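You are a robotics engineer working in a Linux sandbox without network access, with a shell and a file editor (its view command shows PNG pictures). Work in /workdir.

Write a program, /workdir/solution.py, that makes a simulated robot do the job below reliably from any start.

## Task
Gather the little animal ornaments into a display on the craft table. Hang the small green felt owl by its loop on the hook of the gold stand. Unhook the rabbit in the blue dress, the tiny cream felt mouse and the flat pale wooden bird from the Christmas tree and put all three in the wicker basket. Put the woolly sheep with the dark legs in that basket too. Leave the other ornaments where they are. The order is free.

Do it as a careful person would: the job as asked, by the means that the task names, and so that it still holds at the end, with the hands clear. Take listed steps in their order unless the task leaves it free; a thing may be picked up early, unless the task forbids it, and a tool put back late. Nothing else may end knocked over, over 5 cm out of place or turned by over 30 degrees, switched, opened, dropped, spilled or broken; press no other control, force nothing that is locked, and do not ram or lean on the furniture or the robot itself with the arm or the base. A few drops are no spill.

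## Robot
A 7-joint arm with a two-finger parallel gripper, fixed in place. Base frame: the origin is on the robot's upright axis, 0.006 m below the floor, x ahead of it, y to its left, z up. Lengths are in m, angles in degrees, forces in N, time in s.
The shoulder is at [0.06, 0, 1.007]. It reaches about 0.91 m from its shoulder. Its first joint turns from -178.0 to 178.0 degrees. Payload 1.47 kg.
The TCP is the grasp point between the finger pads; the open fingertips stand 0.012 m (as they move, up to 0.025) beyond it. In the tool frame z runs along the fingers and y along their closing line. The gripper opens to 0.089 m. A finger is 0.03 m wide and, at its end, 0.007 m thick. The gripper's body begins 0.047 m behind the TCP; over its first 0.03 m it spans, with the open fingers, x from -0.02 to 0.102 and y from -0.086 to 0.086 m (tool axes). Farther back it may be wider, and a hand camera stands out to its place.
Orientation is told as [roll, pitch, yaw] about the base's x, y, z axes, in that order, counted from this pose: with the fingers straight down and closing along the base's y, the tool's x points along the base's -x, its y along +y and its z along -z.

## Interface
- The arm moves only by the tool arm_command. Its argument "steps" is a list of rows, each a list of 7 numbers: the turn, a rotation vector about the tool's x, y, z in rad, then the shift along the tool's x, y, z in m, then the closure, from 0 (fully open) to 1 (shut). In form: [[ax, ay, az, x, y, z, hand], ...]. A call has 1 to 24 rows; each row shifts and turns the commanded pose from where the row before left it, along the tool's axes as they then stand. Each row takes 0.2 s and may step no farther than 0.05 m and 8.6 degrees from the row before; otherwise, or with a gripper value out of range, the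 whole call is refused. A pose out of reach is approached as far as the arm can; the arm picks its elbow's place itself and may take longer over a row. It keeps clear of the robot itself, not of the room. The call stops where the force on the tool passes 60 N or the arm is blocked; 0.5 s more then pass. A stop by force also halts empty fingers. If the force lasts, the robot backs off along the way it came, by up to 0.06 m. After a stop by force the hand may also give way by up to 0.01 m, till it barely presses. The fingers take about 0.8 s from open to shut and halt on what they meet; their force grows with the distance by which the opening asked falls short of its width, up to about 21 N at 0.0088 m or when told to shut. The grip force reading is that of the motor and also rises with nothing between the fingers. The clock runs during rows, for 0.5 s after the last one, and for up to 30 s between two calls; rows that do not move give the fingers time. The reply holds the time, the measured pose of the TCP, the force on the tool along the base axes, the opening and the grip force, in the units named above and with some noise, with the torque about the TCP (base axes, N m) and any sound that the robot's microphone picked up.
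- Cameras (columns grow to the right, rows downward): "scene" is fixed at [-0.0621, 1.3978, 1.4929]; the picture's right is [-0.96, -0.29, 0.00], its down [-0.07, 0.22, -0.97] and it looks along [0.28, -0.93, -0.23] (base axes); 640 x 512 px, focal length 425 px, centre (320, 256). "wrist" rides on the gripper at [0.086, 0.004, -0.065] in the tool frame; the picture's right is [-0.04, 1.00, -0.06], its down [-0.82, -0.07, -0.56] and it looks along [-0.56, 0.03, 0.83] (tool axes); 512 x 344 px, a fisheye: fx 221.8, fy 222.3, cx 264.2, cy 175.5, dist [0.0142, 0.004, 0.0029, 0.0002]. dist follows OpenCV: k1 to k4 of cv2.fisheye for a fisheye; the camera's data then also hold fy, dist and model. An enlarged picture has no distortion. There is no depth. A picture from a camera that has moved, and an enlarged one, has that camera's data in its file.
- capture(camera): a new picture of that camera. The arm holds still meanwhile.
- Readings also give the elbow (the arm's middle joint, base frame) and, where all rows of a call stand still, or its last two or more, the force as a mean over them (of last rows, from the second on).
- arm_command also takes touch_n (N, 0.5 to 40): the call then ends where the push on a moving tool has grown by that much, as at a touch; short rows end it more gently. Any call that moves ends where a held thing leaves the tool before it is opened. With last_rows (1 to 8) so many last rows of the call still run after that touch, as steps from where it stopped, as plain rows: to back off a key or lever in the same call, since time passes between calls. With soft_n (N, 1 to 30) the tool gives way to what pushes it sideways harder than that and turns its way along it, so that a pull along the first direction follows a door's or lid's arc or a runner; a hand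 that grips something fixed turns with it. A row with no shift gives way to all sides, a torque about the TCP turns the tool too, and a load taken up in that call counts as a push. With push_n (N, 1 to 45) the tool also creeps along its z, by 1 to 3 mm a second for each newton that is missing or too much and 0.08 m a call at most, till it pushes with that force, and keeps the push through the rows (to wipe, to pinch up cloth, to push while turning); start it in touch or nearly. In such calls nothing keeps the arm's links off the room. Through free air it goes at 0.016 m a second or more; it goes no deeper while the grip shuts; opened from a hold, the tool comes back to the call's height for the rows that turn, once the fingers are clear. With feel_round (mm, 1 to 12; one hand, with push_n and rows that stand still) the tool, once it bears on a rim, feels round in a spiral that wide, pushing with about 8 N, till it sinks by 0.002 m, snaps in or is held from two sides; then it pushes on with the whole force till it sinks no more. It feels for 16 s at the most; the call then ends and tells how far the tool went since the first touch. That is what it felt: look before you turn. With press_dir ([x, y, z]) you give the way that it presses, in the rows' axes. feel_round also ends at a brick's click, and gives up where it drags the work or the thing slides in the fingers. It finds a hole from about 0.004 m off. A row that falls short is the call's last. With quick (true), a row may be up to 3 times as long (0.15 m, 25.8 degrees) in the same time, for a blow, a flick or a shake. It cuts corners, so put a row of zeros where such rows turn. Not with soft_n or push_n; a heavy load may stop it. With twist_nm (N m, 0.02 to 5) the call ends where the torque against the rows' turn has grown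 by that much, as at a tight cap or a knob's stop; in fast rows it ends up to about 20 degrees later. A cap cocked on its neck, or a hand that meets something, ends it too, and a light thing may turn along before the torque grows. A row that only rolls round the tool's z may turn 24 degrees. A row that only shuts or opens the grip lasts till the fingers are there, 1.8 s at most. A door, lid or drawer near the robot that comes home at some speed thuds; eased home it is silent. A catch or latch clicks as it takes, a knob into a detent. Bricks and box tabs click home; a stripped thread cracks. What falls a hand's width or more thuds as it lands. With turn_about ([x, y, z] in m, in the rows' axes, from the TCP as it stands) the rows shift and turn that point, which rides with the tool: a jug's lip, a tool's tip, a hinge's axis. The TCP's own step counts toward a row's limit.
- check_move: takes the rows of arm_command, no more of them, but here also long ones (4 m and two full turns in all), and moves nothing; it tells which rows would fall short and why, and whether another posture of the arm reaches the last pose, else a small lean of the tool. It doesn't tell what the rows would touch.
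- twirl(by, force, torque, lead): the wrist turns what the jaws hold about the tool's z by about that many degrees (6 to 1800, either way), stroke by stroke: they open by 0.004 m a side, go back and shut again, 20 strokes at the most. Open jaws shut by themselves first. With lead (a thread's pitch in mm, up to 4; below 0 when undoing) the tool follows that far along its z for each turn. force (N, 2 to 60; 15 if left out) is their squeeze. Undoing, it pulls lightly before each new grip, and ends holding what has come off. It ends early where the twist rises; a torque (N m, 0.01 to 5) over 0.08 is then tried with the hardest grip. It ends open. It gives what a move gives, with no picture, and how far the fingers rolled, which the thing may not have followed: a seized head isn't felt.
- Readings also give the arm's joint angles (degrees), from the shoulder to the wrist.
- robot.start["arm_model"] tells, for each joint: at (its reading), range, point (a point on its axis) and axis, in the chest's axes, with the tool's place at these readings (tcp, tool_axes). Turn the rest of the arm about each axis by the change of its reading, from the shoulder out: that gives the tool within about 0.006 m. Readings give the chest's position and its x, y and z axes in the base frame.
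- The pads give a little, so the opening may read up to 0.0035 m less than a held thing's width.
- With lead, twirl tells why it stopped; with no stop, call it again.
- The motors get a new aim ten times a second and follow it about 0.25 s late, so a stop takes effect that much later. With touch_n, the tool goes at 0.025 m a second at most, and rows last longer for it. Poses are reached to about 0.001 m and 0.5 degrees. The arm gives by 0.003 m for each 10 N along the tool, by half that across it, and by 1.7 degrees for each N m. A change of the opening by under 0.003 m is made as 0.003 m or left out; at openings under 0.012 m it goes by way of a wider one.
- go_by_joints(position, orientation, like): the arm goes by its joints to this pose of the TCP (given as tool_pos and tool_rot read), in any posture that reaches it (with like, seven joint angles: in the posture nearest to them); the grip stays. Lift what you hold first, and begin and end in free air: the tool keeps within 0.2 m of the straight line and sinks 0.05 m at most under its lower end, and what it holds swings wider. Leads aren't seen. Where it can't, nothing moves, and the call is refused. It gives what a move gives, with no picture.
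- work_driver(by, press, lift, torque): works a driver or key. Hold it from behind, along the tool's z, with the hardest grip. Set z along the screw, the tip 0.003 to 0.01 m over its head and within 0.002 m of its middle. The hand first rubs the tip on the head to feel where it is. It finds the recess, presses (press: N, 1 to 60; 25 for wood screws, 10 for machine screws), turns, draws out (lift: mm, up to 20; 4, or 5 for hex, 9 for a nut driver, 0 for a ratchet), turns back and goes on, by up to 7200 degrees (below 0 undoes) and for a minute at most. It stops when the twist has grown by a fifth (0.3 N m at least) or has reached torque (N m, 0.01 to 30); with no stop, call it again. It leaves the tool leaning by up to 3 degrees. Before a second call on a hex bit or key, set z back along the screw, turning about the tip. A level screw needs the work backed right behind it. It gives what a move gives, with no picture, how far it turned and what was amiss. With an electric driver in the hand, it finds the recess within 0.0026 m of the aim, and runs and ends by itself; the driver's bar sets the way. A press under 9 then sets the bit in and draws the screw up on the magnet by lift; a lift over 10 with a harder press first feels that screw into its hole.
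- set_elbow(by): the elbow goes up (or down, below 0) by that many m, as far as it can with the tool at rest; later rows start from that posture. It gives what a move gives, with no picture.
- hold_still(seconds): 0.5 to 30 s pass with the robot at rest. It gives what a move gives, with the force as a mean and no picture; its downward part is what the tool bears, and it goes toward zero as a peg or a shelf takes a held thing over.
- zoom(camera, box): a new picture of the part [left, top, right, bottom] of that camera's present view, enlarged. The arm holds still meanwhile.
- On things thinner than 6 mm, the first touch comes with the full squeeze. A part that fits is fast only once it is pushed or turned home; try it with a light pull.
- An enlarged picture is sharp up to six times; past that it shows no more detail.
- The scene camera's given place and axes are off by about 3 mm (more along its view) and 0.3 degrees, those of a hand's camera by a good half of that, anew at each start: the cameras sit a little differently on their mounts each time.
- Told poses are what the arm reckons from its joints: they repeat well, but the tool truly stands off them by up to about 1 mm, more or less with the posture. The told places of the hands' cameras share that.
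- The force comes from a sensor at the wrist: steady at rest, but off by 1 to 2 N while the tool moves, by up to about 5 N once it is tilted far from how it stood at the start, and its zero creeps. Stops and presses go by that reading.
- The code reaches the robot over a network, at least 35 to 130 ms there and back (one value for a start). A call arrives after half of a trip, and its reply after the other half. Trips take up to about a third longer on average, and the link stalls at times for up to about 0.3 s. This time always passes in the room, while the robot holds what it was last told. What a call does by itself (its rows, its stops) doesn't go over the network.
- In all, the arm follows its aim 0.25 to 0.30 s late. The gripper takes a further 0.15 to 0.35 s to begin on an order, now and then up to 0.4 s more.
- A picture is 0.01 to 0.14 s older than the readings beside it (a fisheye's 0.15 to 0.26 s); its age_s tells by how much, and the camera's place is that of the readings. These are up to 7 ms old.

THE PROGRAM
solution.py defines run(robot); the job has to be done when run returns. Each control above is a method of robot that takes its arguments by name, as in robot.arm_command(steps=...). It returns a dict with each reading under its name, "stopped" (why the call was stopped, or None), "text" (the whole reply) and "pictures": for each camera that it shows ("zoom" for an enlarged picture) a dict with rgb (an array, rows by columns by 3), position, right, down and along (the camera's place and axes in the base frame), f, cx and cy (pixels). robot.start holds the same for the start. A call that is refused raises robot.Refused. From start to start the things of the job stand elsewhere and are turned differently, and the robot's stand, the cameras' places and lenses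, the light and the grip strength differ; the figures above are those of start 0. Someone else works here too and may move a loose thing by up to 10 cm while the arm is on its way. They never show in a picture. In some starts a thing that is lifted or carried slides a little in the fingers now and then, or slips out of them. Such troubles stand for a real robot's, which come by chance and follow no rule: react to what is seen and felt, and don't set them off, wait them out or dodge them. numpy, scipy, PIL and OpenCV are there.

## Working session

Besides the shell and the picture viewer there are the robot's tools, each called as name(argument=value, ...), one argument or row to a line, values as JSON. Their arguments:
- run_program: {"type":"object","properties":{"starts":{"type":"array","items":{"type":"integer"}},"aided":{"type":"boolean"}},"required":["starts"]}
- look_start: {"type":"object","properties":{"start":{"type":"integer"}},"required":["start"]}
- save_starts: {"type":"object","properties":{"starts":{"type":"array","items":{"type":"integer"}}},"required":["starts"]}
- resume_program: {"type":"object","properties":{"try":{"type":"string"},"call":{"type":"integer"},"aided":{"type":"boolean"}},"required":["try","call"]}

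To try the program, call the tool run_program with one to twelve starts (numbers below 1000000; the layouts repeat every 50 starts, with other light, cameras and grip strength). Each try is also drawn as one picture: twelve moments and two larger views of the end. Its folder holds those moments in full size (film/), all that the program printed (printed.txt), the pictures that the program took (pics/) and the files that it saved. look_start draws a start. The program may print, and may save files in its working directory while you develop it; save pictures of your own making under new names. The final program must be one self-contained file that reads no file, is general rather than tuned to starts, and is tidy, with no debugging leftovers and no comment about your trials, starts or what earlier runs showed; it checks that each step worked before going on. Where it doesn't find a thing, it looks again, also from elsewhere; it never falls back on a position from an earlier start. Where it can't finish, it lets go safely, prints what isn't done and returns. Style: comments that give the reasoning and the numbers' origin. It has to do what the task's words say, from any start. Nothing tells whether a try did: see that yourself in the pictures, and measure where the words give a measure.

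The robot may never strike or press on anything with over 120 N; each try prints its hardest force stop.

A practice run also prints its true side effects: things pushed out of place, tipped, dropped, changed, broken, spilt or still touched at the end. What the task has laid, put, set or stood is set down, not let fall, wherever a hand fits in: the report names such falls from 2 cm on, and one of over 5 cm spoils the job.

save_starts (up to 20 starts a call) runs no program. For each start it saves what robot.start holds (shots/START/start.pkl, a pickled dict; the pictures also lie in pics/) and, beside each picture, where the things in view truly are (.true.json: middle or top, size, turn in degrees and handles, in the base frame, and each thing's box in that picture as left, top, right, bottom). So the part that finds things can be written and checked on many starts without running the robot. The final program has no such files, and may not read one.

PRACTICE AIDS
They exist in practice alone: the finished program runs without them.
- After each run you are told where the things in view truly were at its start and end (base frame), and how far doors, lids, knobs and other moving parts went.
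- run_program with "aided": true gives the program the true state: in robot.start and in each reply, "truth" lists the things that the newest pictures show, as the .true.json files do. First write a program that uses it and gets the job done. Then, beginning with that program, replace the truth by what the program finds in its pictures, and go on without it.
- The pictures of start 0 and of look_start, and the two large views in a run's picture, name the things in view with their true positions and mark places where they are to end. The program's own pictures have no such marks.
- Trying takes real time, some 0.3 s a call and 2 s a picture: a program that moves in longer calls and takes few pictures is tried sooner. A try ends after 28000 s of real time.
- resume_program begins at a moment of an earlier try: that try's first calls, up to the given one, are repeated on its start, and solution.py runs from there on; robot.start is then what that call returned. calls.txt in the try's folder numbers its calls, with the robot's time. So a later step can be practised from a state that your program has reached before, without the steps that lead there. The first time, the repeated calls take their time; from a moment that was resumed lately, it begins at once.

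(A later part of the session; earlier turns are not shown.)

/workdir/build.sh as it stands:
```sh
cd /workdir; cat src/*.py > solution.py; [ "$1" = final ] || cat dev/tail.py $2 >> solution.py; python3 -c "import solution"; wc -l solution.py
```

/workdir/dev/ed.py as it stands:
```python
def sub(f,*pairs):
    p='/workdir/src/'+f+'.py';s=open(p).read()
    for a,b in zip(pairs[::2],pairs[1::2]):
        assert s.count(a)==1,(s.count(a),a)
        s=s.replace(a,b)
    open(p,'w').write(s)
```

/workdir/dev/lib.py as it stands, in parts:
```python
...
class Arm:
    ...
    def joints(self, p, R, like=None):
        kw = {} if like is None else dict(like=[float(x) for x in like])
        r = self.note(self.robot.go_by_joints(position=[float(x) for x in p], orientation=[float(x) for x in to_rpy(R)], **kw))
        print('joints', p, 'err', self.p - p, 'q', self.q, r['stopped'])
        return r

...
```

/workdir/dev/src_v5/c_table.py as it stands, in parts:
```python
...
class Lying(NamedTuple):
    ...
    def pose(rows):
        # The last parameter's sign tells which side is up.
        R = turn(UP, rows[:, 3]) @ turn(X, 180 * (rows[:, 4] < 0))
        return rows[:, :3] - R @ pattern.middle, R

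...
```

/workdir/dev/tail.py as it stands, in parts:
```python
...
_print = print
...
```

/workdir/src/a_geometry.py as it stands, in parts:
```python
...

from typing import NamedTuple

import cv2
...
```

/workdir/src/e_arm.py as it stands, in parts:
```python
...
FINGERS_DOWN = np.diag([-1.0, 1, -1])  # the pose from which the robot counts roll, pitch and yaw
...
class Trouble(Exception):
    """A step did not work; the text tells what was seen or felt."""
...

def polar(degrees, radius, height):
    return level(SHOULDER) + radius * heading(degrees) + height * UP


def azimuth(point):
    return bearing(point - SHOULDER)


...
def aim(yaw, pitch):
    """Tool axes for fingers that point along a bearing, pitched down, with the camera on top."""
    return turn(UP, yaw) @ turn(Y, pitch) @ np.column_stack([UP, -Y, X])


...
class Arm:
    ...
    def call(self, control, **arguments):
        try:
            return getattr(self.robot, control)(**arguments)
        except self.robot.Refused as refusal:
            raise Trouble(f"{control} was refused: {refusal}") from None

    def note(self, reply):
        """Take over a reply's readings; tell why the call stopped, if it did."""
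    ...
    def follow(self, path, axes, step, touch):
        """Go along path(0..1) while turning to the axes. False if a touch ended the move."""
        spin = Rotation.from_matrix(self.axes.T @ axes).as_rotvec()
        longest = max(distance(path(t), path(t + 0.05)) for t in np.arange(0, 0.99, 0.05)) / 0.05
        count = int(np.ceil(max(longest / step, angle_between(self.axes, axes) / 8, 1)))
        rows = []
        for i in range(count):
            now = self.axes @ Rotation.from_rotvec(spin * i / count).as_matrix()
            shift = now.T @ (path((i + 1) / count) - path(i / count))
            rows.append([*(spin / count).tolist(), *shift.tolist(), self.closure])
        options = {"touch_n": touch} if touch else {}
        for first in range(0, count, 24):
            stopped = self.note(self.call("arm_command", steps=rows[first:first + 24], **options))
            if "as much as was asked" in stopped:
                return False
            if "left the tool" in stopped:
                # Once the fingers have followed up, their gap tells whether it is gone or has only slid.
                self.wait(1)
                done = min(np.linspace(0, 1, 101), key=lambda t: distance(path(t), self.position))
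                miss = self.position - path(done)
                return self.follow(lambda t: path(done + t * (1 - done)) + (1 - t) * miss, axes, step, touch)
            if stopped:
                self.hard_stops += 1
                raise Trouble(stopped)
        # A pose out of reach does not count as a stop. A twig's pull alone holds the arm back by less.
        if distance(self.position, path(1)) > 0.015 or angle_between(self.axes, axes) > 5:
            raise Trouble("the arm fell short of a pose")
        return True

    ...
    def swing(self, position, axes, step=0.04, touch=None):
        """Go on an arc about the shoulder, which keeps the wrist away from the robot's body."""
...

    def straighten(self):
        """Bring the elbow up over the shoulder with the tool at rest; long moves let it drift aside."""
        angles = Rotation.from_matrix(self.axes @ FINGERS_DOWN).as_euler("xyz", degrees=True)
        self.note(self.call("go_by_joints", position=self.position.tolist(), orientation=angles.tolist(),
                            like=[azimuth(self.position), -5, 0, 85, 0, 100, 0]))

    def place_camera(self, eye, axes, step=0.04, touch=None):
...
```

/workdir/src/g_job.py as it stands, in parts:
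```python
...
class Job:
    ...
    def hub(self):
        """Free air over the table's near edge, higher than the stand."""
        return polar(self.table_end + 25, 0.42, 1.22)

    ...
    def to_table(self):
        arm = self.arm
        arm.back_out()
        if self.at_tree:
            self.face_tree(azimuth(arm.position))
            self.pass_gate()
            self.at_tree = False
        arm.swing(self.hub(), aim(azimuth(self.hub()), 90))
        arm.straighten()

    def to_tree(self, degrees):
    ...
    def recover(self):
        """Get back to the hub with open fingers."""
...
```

resume_program(
  try="038_start307",
  call=232,
)

```text
start 307: the program ran to its end; ended at 424 s after 8 calls; force stops 0; side effects: owl is still touched; picture: runs/039_start307/film.png
truly, at the start (base frame, m): felt owl ornament middle [0.389, 0.324, 0.778], turned 45.0 degrees; display stand hook top [0.494, 0.484, 1.067], turned -126.0 degrees; wicker basket middle [0.197, 0.449, 0.813], turned -47.0 degrees; felt rabbit ornament middle [0.58, -0.28, 1.594], turned -45.0 degrees; felt mouse ornament middle [0.557, -0.201, 1.522], turned -45.0 degrees; felt sheep ornament middle [0.32, 0.216, 0.777], turned 47.0 degrees; large lace bow middle [0.431, -0.32, 1.131], turned -45.0 degrees; teal paper honeycomb ball middle [0.686, 0.001, 1.307], turned -45.0 degrees; large ribbon bow middle [0.453, -0.399, 1.243], turned -45.0 degrees; pink paper honeycomb drop middle [0.491, -0.392, 1.068], turned -45.0 degrees
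truly, at the end (base frame, m): felt owl ornament middle [0.348, 0.352, 0.914], turned 145.0 degrees; display stand hook top [0.494, 0.484, 1.067], turned -126.0 degrees; wooden bird ornament middle [0.138, 0.509, 0.804], turned -8.0 degrees; wicker basket middle [0.197, 0.449, 0.813], turned -47.0 degrees; felt rabbit ornament middle [0.2, 0.432, 0.795], turned 32.0 degrees; felt mouse ornament middle [0.248, 0.436, 0.785], turned 106.0 degrees; felt sheep ornament middle [0.218, 0.478, 0.785], turned 139.0 degrees; ornament display stand middle [0.525, 0.462, 0.919], turned -126.0 degrees; bauble middle [0.696, 0.214, 0.788], turned -45.0 degrees; bauble middle [0.698, 0.163, 1.048], turned -45.0 degrees; small green fold-out paper ornament middle [0.204, 0.703, 0.765], turned -64.0 degrees; green fold-out ornament cover middle [0.183, 0.713, 0.767], turned to -0.0 degrees (shut 0.0, open 355.0); bauble middle [0.498, 0.047, 0.648], turned -45.0 degrees
truly, parts that move: green fold-out ornament cover turns from 0 (shut) to 355 (open) degrees: -0 at the start, -0 to -0 on the way, -0 at the end; right table drawer slides from 0 (shut) to 320 (open) mm: 0 at the start, 0 to 0 on the way, 0 at the end
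0 [ 25. -11.  25. 138.   7.  42.  -5.]
up [ 25. -11.  25. 138.   7.  42.  -5.]
t: 417.1
tool_pos: [0.3344, 0.337, 0.9242]
tool_rot: [-0.1, 10.1, -129.4]
ft_force: [0.4, 0.1, 0.0]
ft_torque: [-0.02, 0.04, 0.01]
finger_gap: 0.0148
grip_force: 28.3
joint angles: [25.4, -11.4, 25.0,
straighten [ -5. -17.  54. 138.  21.  44. -15.]
up [  8. -14.  42. 138.  14.  43. -10.]
None
up [  8. -14.  42. 138.  14.  43. -10.]
None
down [-21. -28.  68. 136.  36.  50. -26.]
up [  8. -14.  42. 138.  14.  43. -10.]
```

```bash
cd /workdir/dev && python3 - <<'E'
from ed import *
sub('a_geometry','from typing import NamedTuple\n','from contextlib import suppress\nfrom typing import NamedTuple\n')
sub('e_arm','''def polar(degrees''','''class FellShort(Trouble):
    """The arm did not get to a pose."""


def polar(degrees''','raise Trouble("the arm fell short of a pose")','raise FellShort("the arm fell short of a pose")',
'''    def straighten(self):
        """Bring the elbow up over the shoulder with the tool at rest; long moves let it drift aside."""
        angles = Rotation.from_matrix(self.axes @ FINGERS_DOWN).as_euler("xyz", degrees=True)
        self.note(self.call("go_by_joints", position=self.position.tolist(), orientation=angles.tolist(),
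                            like=[azimuth(self.position), -5, 0, 85, 0, 100, 0]))
''','''    def raise_elbow(self):
        self.note(self.call("set_elbow", by=0.1))

    def untwist(self, position, axes):
        """Take a pose with the rolling joints near their middles; long moves let them wind up."""
        angles = Rotation.from_matrix(axes @ FINGERS_DOWN).as_euler("xyz", degrees=True)
        self.note(self.call("go_by_joints", position=position.tolist(), orientation=angles.tolist(),
                            like=[azimuth(position), -5, 0, 85, 0, 100, 0]))
''')
sub('f_whook','arm.straighten()','arm.raise_elbow()')
sub('g_job','''        arm.swing(self.hub(), aim(azimuth(self.hub()), 90))
        arm.straighten()
''','''        pose = self.hub(), aim(azimuth(self.hub()), 90)
        with suppress(FellShort):  # with a joint at its end, the rest of the way goes by the joints
            arm.swing(*pose)
        arm.untwist(*pose)
''')
E
cd ..; cat > dev/x11.py <<'E'

def _run(robot):
    job = Job(robot); job.table_end = 36.0; job.recover(); _print(job.arm.joints.round(), job.arm.position)
E
sh build.sh dev dev/x11.py
```

```text
1577 solution.py
```

resume_program(
  try="038_start307",
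  call=254,
)

```text
start 307: the program ran to its end; ended at 454 s after 4 calls; force stops 0; side effects: none; picture: runs/040_start307/film.png
truly, at the start (base frame, m): felt owl ornament middle [0.389, 0.324, 0.778], turned 45.0 degrees; display stand hook top [0.494, 0.484, 1.067], turned -126.0 degrees; wicker basket middle [0.197, 0.449, 0.813], turned -47.0 degrees; felt rabbit ornament middle [0.58, -0.28, 1.594], turned -45.0 degrees; felt mouse ornament middle [0.557, -0.201, 1.522], turned -45.0 degrees; felt sheep ornament middle [0.32, 0.216, 0.777], turned 47.0 degrees; large lace bow middle [0.431, -0.32, 1.131], turned -45.0 degrees; teal paper honeycomb ball middle [0.686, 0.001, 1.307], turned -45.0 degrees; large ribbon bow middle [0.453, -0.399, 1.243], turned -45.0 degrees; pink paper honeycomb drop middle [0.491, -0.392, 1.068], turned -45.0 degrees
truly, at the end (base frame, m): felt owl ornament middle [0.484, 0.492, 1.028], turned 163.0 degrees; display stand hook top [0.494, 0.484, 1.067], turned -126.0 degrees; wooden bird ornament middle [0.138, 0.509, 0.804], turned -8.0 degrees; wicker basket middle [0.197, 0.449, 0.813], turned -47.0 degrees; felt rabbit ornament middle [0.2, 0.432, 0.795], turned 32.0 degrees; felt mouse ornament middle [0.248, 0.436, 0.785], turned 106.0 degrees; felt sheep ornament middle [0.218, 0.478, 0.785], turned 139.0 degrees
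truly, parts that move: green fold-out ornament cover turns from 0 (shut) to 355 (open) degrees: -0 at the start, -0 to -0 on the way, -0 at the end
[ 63.  -4.  -1.  79.  -0. 105.   0.] [0.264 0.367 1.22 ]
```

```bash
cd /workdir && sh build.sh && rm -rf dev/src_v6 && cp -r src dev/src_v6
```

```text
1574 solution.py
```

run_program(
  starts=[357,352,369,372,361,360,358,377,373,366,355,371],
)

```text
start 357: the program ran to its end; ended at 445 s after 254 calls; force stops 0; side effects: none; picture: runs/041_start357/film.png
truly, at the start (base frame, m): felt owl ornament middle [0.389, 0.324, 0.778], turned 45.0 degrees; display stand hook top [0.494, 0.484, 1.067], turned -126.0 degrees; wooden bird ornament middle [0.522, -0.218, 1.395], turned -45.0 degrees; wicker basket middle [0.197, 0.449, 0.813], turned -47.0 degrees; felt rabbit ornament middle [0.58, -0.28, 1.594], turned -45.0 degrees; felt mouse ornament middle [0.557, -0.201, 1.522], turned -45.0 degrees; felt sheep ornament middle [0.32, 0.216, 0.777], turned 47.0 degrees; large lace bow middle [0.431, -0.32, 1.131], turned -45.0 degrees; teal paper honeycomb ball middle [0.686, 0.001, 1.307], turned -45.0 degrees; large ribbon bow middle [0.453, -0.399, 1.243], turned -45.0 degrees; pink paper honeycomb drop middle [0.491, -0.392, 1.068], turned -45.0 degrees
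truly, at the end (base frame, m): felt owl ornament middle [0.486, 0.491, 1.027], turned 163.0 degrees; display stand hook top [0.494, 0.484, 1.067], turned -126.0 degrees; wooden bird ornament middle [0.239, 0.403, 0.78], turned 180.0 degrees; wicker basket middle [0.197, 0.449, 0.813], turned -47.0 degrees; felt rabbit ornament middle [0.18, 0.465, 0.808], turned 59.0 degrees; felt mouse ornament middle [0.265, 0.425, 0.781], turned 120.0 degrees; felt sheep ornament middle [0.208, 0.484, 0.785], turned 132.0 degrees
truly, parts that move: green fold-out ornament cover turns from 0 (shut) to 355 (open) degrees: -0 at the start, -0 to -0 on the way, -0 at the end; brown fold-out ornament cover turns from 0 (shut) to 355 (open) degrees: 354.8 at the start, 354.8 to 354.8 on the way, 354.8 at the end
All five animals are in their places.

start 352: the program ran to its end; ended at 431 s after 257 calls; force stops 0; side effects: none; picture: runs/041_start352/film.png
truly, at the start (base frame, m): felt owl ornament middle [0.392, 0.319, 0.782], turned 48.0 degrees; display stand hook top [0.502, 0.495, 1.071], turned -152.0 degrees; wicker basket middle [0.162, 0.462, 0.817], turned -10.0 degrees; felt rabbit ornament middle [0.591, -0.28, 1.598], turned -45.0 degrees; felt mouse ornament middle [0.568, -0.202, 1.526], turned -45.0 degrees; felt sheep ornament middle [0.325, 0.212, 0.781], turned 52.0 degrees; large lace bow middle [0.442, -0.322, 1.135], turned -45.0 degrees; teal paper honeycomb ball middle [0.695, 0.002, 1.311], turned -45.0 degrees; large ribbon bow middle [0.465, -0.401, 1.247], turned -45.0 degrees; pink paper honeycomb drop middle [0.503, -0.393, 1.072], turned -45.0 degrees
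truly, at the end (base frame, m): felt owl ornament middle [0.497, 0.504, 1.032], turned 157.0 degrees; display stand hook top [0.502, 0.495, 1.071], turned -152.0 degrees; wooden bird ornament middle [0.244, 0.451, 0.808], turned -145.0 degrees; wicker basket middle [0.162, 0.462, 0.817], turned -10.0 degrees; felt rabbit ornament middle [0.143, 0.476, 0.806], turned -67.0 degrees; felt mouse ornament middle [0.147, 0.495, 0.789], turned 161.0 degrees; felt sheep ornament middle [0.18, 0.493, 0.789], turned 169.0 degrees
truly, parts that move: green fold-out ornament cover turns from 0 (shut) to 355 (open) degrees: -0 at the start, -0 to -0 on the way, -0 at the end
All five animals are in their places.

start 369: the program ran to its end; ended at 444 s after 259 calls; force stops 0; side effects: none; picture: runs/041_start369/film.png
truly, at the start (base frame, m): felt owl ornament middle [0.333, 0.38, 0.778], turned 49.0 degrees; display stand hook top [0.444, 0.563, 1.067], turned -120.0 degrees; wicker basket middle [0.019, 0.642, 0.812], turned 55.0 degrees; felt rabbit ornament middle [0.535, -0.218, 1.595], turned -45.0 degrees; felt mouse ornament middle [0.512, -0.139, 1.522], turned -45.0 degrees; felt sheep ornament middle [0.265, 0.273, 0.777], turned 52.0 degrees; large lace bow middle [0.386, -0.259, 1.131], turned -45.0 degrees; teal paper honeycomb ball middle [0.638, 0.065, 1.308], turned -45.0 degrees; large ribbon bow middle [0.41, -0.338, 1.244], turned -45.0 degrees; pink paper honeycomb drop middle [0.447, -0.33, 1.069], turned -45.0 degrees; bauble middle [0.648, 0.227, 1.048], turned -45.0 degrees
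truly, at the end (base frame, m): felt owl ornament middle [0.435, 0.569, 1.028], turned 176.0 degrees; display stand hook top [0.444, 0.563, 1.067], turned -120.0 degrees; wooden bird ornament middle [-0.01, 0.592, 0.781], turned 170.0 degrees; wicker basket middle [0.019, 0.642, 0.812], turned 55.0 degrees; felt rabbit ornament middle [0.032, 0.646, 0.812], turned 134.0 degrees; felt mouse ornament middle [-0.013, 0.652, 0.781], turned -144.0 degrees; felt sheep ornament middle [0.025, 0.657, 0.785], turned 49.0 degrees
truly, parts that move: green fold-out ornament cover turns from 0 (shut) to 355 (open) degrees: -0 at the start, -0 to -0 on the way, -0 at the end; brown fold-out ornament cover turns from 0 (shut) to 355 (open) degrees: 354.8 at the start, 354.8 to 354.8 on the way, 354.8 at the end
All five animals are in their places.

start 372: the program ran to its end; ended at 783 s after 464 calls; force stops 0; side effects: none; picture: runs/041_start372/film.png
truly, at the start (base frame, m): felt owl ornament middle [0.4, 0.323, 0.776], turned 48.0 degrees; display stand hook top [0.503, 0.506, 1.065], turned -149.0 degrees; wicker basket middle [0.176, 0.493, 0.813], turned 30.0 degrees; felt rabbit ornament middle [0.606, -0.273, 1.593], turned -44.0 degrees; felt mouse ornament middle [0.581, -0.195, 1.521], turned -44.0 degrees; felt sheep ornament middle [0.338, 0.218, 0.776], turned 50.0 degrees; large lace bow middle [0.457, -0.316, 1.13], turned -44.0 degrees; teal paper honeycomb ball middle [0.707, 0.009, 1.306], turned -44.0 degrees; large ribbon bow middle [0.481, -0.395, 1.242], turned -44.0 degrees; pink paper honeycomb drop middle [0.518, -0.387, 1.067], turned -44.0 degrees
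truly, at the end (base frame, m): felt owl ornament middle [0.4, 0.322, 0.776], turned 43.0 degrees; display stand hook top [0.503, 0.506, 1.065], turned -149.0 degrees; wooden bird ornament middle [0.244, 0.546, 0.803], turned -96.0 degrees; wicker basket middle [0.176, 0.494, 0.813], turned 30.0 degrees; felt rabbit ornament middle [0.149, 0.494, 0.794], turned -35.0 degrees; felt mouse ornament middle [0.139, 0.513, 0.784], turned 177.0 degrees; felt sheep ornament middle [0.356, 0.289, 0.776], turned 79.0 degrees
truly, parts that move: green fold-out ornament cover turns from 0 (shut) to 355 (open) degrees: -0 at the start, -0 to -0 on the way, -0 at the end; brown fold-out ornament cover turns from 0 (shut) to 355 (open) degrees: 354.8 at the start, 354.8 to 354.8 on the way, 354.8 at the end
The sheep: it slipped from the fingers.
The sheep: it was not seen in the basket.
The sheep: the fingers did not meet the table where it was seen.
The sheep: the fingers did not meet the table where it was seen.
The sheep: the fingers did not meet the table where it was seen.
The sheep: the fingers did not meet the table where it was seen.
The owl: the fingers did not meet the table where it was seen.
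The owl: the fingers did not meet the table where it was seen.
The owl: the fingers did not meet the table where it was seen.
The owl: the fingers did not meet the table where it was seen.
The owl: the fingers did not meet the table where it was seen.
Not done: the sheep, the owl.

start 361: the program ran to its end; ended at 445 s after 259 calls; force stops 0; side effects: none; picture: runs/041_start361/film.png
truly, at the start (base frame, m): felt owl ornament middle [0.392, 0.349, 0.78], turned 43.0 degrees; display stand hook top [0.502, 0.515, 1.069], turned -131.0 degrees; wicker basket middle [0.15, 0.535, 0.816], turned -47.0 degrees; felt rabbit ornament middle [0.54, -0.264, 1.596], turned -50.0 degrees; felt mouse ornament middle [0.524, -0.183, 1.524], turned -50.0 degrees; felt sheep ornament middle [0.318, 0.251, 0.779], turned 45.0 degrees; large lace bow middle [0.389, -0.292, 1.133], turned -50.0 degrees; teal paper honeycomb ball middle [0.668, 0.008, 1.309], turned -50.0 degrees; large ribbon bow middle [0.405, -0.373, 1.245], turned -50.0 degrees; pink paper honeycomb drop middle [0.443, -0.368, 1.07], turned -50.0 degrees
truly, at the end (base frame, m): felt owl ornament middle [0.496, 0.521, 1.029], turned 170.0 degrees; display stand hook top [0.502, 0.515, 1.069], turned -131.0 degrees; wooden bird ornament middle [0.076, 0.563, 0.783], turned -14.0 degrees; wicker basket middle [0.151, 0.537, 0.816], turned -47.0 degrees; felt rabbit ornament middle [0.17, 0.52, 0.806], turned 54.0 degrees; felt mouse ornament middle [0.166, 0.568, 0.787], turned 123.0 degrees; felt sheep ornament middle [0.18, 0.535, 0.787], turned -46.0 degrees
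truly, parts that move: green fold-out ornament cover turns from 0 (shut) to 355 (open) degrees: -0 at the start, -0 to -0 on the way, -0 at the end
All five animals are in their places.

start 360: the program ran to its end; ended at 729 s after 482 calls; force stops 0; side effects: none; picture: runs/041_start360/film.png
truly, at the start (base frame, m): felt owl ornament middle [0.407, 0.584, 0.78], turned 51.0 degrees; display stand hook top [0.491, 0.744, 1.069], turned -114.0 degrees; wicker basket middle [0.181, 0.68, 0.816], turned -14.0 degrees; felt rabbit ornament middle [0.656, 0.003, 1.597], turned -40.0 degrees; felt mouse ornament middle [0.626, 0.079, 1.525], turned -40.0 degrees; felt sheep ornament middle [0.352, 0.473, 0.779], turned 52.0 degrees; large lace bow middle [0.511, -0.051, 1.133], turned -40.0 degrees; large ribbon bow middle [0.54, -0.128, 1.246], turned -40.0 degrees; pink paper honeycomb drop middle [0.577, -0.117, 1.071], turned -40.0 degrees; knitted skate ornament middle [0.608, -0.17, 1.332], turned -40.0 degrees; white paper honeycomb drop middle [0.569, -0.229, 1.056], turned -40.0 degrees; large bead garland middle [0.733, -0.123, 1.23]
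truly, at the end (base frame, m): felt owl ornament middle [0.504, 0.738, 1.029], turned 177.0 degrees; display stand hook top [0.491, 0.744, 1.069], turned -114.0 degrees; wooden bird ornament middle [0.218, 0.737, 0.794], turned 79.0 degrees; wicker basket middle [0.232, 0.744, 0.816], turned -13.0 degrees; felt rabbit ornament middle [0.272, 0.739, 0.806], turned -8.0 degrees; felt mouse ornament middle [0.237, 0.778, 0.783], turned 157.0 degrees; felt sheep ornament middle [0.264, 0.757, 0.788], turned 165.0 degrees
truly, parts that move: right table drawer slides from 0 (shut) to 320 (open) mm: 0 at the start, 0 to 0 on the way, 0 at the end; green fold-out ornament cover turns from 0 (shut) to 355 (open) degrees: -0 at the start, -0 to -0 on the way, -0 at the end; brown fold-out ornament cover turns from 0 (shut) to 355 (open) degrees: 354.8 at the start, 354.8 to 354.8 on the way, 354.8 at the end
The mouse: it was not seen in the basket.
The mouse: the mouse was not seen on the table.
The mouse: the mouse was not seen on the table.
The mouse: the mouse was not seen on the table.
The mouse: the mouse was not seen on the table.
Not done: the mouse.

start 358: the program ran to its end; ended at 446 s after 258 calls; force stops 0; side effects: none; picture: runs/041_start358/film.png
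truly, at the start (base frame, m): felt owl ornament middle [0.613, 0.08, 0.768], turned 3.0 degrees; display stand hook top [0.816, 0.112, 1.057], turned -165.0 degrees; wooden bird ornament middle [0.35, -0.41, 1.386], turned -88.0 degrees; wicker basket middle [0.503, 0.284, 0.804], turned -98.0 degrees; felt rabbit ornament middle [0.351, -0.495, 1.585], turned -88.0 degrees; felt mouse ornament middle [0.387, -0.422, 1.513], turned -88.0 degrees; felt sheep ornament middle [0.494, 0.046, 0.768], turned 5.0 degrees; large lace bow middle [0.214, -0.424, 1.122], turned -88.0 degrees; teal paper honeycomb ball middle [0.619, -0.359, 1.298], turned -88.0 degrees
truly, at the end (base frame, m): felt owl ornament middle [0.815, 0.116, 1.018], turned 138.0 degrees; display stand hook top [0.816, 0.112, 1.057], turned -165.0 degrees; wooden bird ornament middle [0.535, 0.37, 0.771], turned -83.0 degrees; wicker basket middle [0.503, 0.284, 0.804], turned -98.0 degrees; felt rabbit ornament middle [0.485, 0.284, 0.779], turned -17.0 degrees; felt mouse ornament middle [0.516, 0.238, 0.776], turned 62.0 degrees; felt sheep ornament middle [0.538, 0.291, 0.776], turned 83.0 degrees
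truly, parts that move: green fold-out ornament cover turns from 0 (shut) to 355 (open) degrees: -0 at the start, -0 to -0 on the way, -0 at the end
All five animals are in their places.

start 377: the program ran to its end; ended at 521 s after 299 calls; force stops 0; side effects: none; picture: runs/041_start377/film.png
truly, at the start (base frame, m): felt owl ornament middle [0.404, 0.486, 0.782], turned 50.0 degrees; display stand hook top [0.529, 0.654, 1.071], turned -131.0 degrees; wicker basket middle [0.076, 0.669, 0.817], turned 124.0 degrees; felt rabbit ornament middle [0.644, -0.1, 1.598], turned -41.0 degrees; felt sheep ornament middle [0.345, 0.373, 0.781], turned 53.0 degrees; large lace bow middle [0.498, -0.152, 1.135], turned -41.0 degrees; large ribbon bow middle [0.527, -0.229, 1.247], turned -41.0 degrees; pink paper honeycomb drop middle [0.564, -0.219, 1.072], turned -41.0 degrees; knitted skate ornament middle [0.595, -0.273, 1.334], turned -41.0 degrees; teal paper honeycomb ball middle [0.727, 0.188, 1.311], turned -41.0 degrees
truly, at the end (base frame, m): felt owl ornament middle [0.519, 0.662, 1.031], turned 164.0 degrees; display stand hook top [0.529, 0.654, 1.071], turned -131.0 degrees; wooden bird ornament middle [0.106, 0.578, 0.784], turned 140.0 degrees; wicker basket middle [0.076, 0.67, 0.817], turned 124.0 degrees; felt rabbit ornament middle [0.077, 0.684, 0.801], turned -146.0 degrees; felt mouse ornament middle [0.082, 0.699, 0.789], turned 99.0 degrees; felt sheep ornament middle [0.092, 0.662, 0.789], turned -48.0 degrees
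truly, parts that move: green fold-out ornament cover turns from 0 (shut) to 355 (open) degrees: -0 at the start, -0 to -0 on the way, -0 at the end; brown fold-out ornament cover turns from 0 (shut) to 355 (open) degrees: 354.8 at the start, 354.8 to 354.8 on the way, 354.8 at the end; right table drawer slides from 0 (shut) to 320 (open) mm: 0 at the start, 0 to 0 on the way, 0 at the end
The sheep: it slipped from the fingers.
The sheep: it was not seen in the basket.
All five animals are in their places.

start 373: the program ran to its end; ended at 743 s after 473 calls; force stops 0; side effects: owl on the floor; picture: runs/041_start373/film.png
truly, at the start (base frame, m): felt owl ornament middle [0.532, -0.026, 0.783], turned -1.0 degrees; display stand hook top [0.769, 0.01, 1.072], turned 162.0 degrees; wicker basket middle [0.477, 0.141, 0.817], turned 172.0 degrees; felt rabbit ornament middle [0.232, -0.582, 1.6], turned -92.0 degrees; felt mouse ornament middle [0.273, -0.511, 1.528], turned -92.0 degrees; felt sheep ornament middle [0.41, -0.051, 0.782], turned 1.0 degrees
truly, at the end (base frame, m): display stand hook top [0.769, 0.01, 1.072], turned 162.0 degrees; wooden bird ornament middle [0.387, 0.129, 0.786], turned -8.0 degrees; wicker basket middle [0.477, 0.141, 0.817], turned 172.0 degrees; felt rabbit ornament middle [0.498, 0.121, 0.803], turned 112.0 degrees; felt mouse ornament middle [0.519, 0.161, 0.79], turned 147.0 degrees; felt sheep ornament middle [0.464, 0.179, 0.79], turned 170.0 degrees
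truly, parts that move: green fold-out ornament cover turns from 0 (shut) to 355 (open) degrees: -0 at the start, -0 to -0 on the way, -0 at the end
The owl: it slipped from the fingers.
The owl: the owl was not seen on the table.
The owl: the owl was not seen on the table.
The owl: the owl was not seen on the table.
The owl: the owl was not seen on the table.
Not done: the owl.

start 366: the program ran to its end; ended at 454 s after 260 calls; force stops 0; side effects: none; picture: runs/041_start366/film.png
truly, at the start (base frame, m): felt owl ornament middle [0.464, 0.418, 0.767], turned 46.0 degrees; display stand hook top [0.565, 0.597, 1.056], turned -142.0 degrees; wooden bird ornament middle [0.581, -0.125, 1.385], turned -47.0 degrees; wicker basket middle [0.226, 0.515, 0.803], turned 131.0 degrees; felt rabbit ornament middle [0.637, -0.189, 1.584], turned -47.0 degrees; felt mouse ornament middle [0.617, -0.109, 1.512], turned -47.0 degrees; felt sheep ornament middle [0.388, 0.312, 0.766], turned 48.0 degrees; large lace bow middle [0.486, -0.223, 1.12], turned -47.0 degrees; large ribbon bow middle [0.506, -0.303, 1.233], turned -47.0 degrees; pink paper honeycomb drop middle [0.544, -0.297, 1.058], turned -47.0 degrees; teal paper honeycomb ball middle [0.753, 0.089, 1.297], turned -47.0 degrees; knitted skate ornament middle [0.568, -0.354, 1.319], turned -47.0 degrees
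truly, at the end (base frame, m): felt owl ornament middle [0.56, 0.604, 1.017], turned 161.0 degrees; display stand hook top [0.565, 0.597, 1.056], turned -142.0 degrees; wooden bird ornament middle [0.287, 0.455, 0.794], turned 139.0 degrees; wicker basket middle [0.226, 0.515, 0.803], turned 131.0 degrees; felt rabbit ornament middle [0.216, 0.538, 0.782], turned -171.0 degrees; felt mouse ornament middle [0.179, 0.53, 0.775], turned -62.0 degrees; felt sheep ornament middle [0.256, 0.531, 0.774], turned 145.0 degrees
truly, parts that move: right table drawer slides from 0 (shut) to 320 (open) mm: 0 at the start, 0 to 0 on the way, 0 at the end; green fold-out ornament cover turns from 0 (shut) to 355 (open) degrees: -0 at the start, -0 to -0 on the way, -0 at the end; brown fold-out ornament cover turns from 0 (shut) to 355 (open) degrees: 354.8 at the start, 354.8 to 354.8 on the way, 354.8 at the end
All five animals are in their places.

start 355: the program ran to its end; ended at 440 s after 259 calls; force stops 0; side effects: none; picture: runs/041_start355/film.png
truly, at the start (base frame, m): felt owl ornament middle [0.525, -0.007, 0.78], turned 1.0 degrees; display stand hook top [0.76, 0.032, 1.069], turned 161.0 degrees; wooden bird ornament middle [0.232, -0.477, 1.397], turned -92.0 degrees; wicker basket middle [0.487, 0.367, 0.813], turned -86.0 degrees; felt rabbit ornament middle [0.227, -0.562, 1.596], turned -92.0 degrees; felt mouse ornament middle [0.269, -0.491, 1.524], turned -92.0 degrees; felt sheep ornament middle [0.402, -0.03, 0.779], turned 7.0 degrees
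truly, at the end (base frame, m): felt owl ornament middle [0.763, 0.042, 1.03], turned 110.0 degrees; display stand hook top [0.76, 0.032, 1.069], turned 161.0 degrees; wooden bird ornament middle [0.491, 0.446, 0.806], turned -110.0 degrees; wicker basket middle [0.489, 0.369, 0.813], turned -86.0 degrees; felt rabbit ornament middle [0.49, 0.353, 0.803], turned 33.0 degrees; felt mouse ornament middle [0.469, 0.352, 0.787], turned -117.0 degrees; felt sheep ornament middle [0.525, 0.367, 0.786], turned 86.0 degrees
truly, parts that move: green fold-out ornament cover turns from 0 (shut) to 355 (open) degrees: -0 at the start, -0 to -0 on the way, -0 at the end
All five animals are in their places.

start 371: the program ran to its end; ended at 421 s after 259 calls; force stops 0; side effects: none; picture: runs/041_start371/film.png
truly, at the start (base frame, m): felt owl ornament middle [0.397, 0.401, 0.768], turned 47.0 degrees; display stand hook top [0.509, 0.559, 1.057], turned -150.0 degrees; wicker basket middle [0.181, 0.522, 0.802], turned -69.0 degrees; felt rabbit ornament middle [0.602, -0.196, 1.584], turned -44.0 degrees; felt mouse ornament middle [0.578, -0.117, 1.512], turned -44.0 degrees; felt sheep ornament middle [0.329, 0.293, 0.767], turned 52.0 degrees; large lace bow middle [0.453, -0.238, 1.121], turned -44.0 degrees; large ribbon bow middle [0.477, -0.317, 1.234], turned -44.0 degrees; teal paper honeycomb ball middle [0.703, 0.087, 1.297], turned -44.0 degrees; pink paper honeycomb drop middle [0.515, -0.309, 1.058], turned -44.0 degrees; knitted skate ornament middle [0.542, -0.365, 1.32], turned -44.0 degrees
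truly, at the end (base frame, m): felt owl ornament middle [0.504, 0.567, 1.018], turned 156.0 degrees; display stand hook top [0.509, 0.559, 1.057], turned -150.0 degrees; wooden bird ornament middle [0.177, 0.433, 0.77], turned 102.0 degrees; wicker basket middle [0.182, 0.522, 0.802], turned -69.0 degrees; felt rabbit ornament middle [0.175, 0.537, 0.797], turned -129.0 degrees; felt mouse ornament middle [0.141, 0.536, 0.775], turned -101.0 degrees; felt sheep ornament middle [0.219, 0.523, 0.775], turned 123.0 degrees
truly, parts that move: green fold-out ornament cover turns from 0 (shut) to 355 (open) degrees: -0 at the start, -0 to -0 on the way, -0 at the end; brown fold-out ornament cover turns from 0 (shut) to 355 (open) degrees: 354.8 at the start, 354.8 to 354.8 on the way, 354.8 at the end
All five animals are in their places.
```

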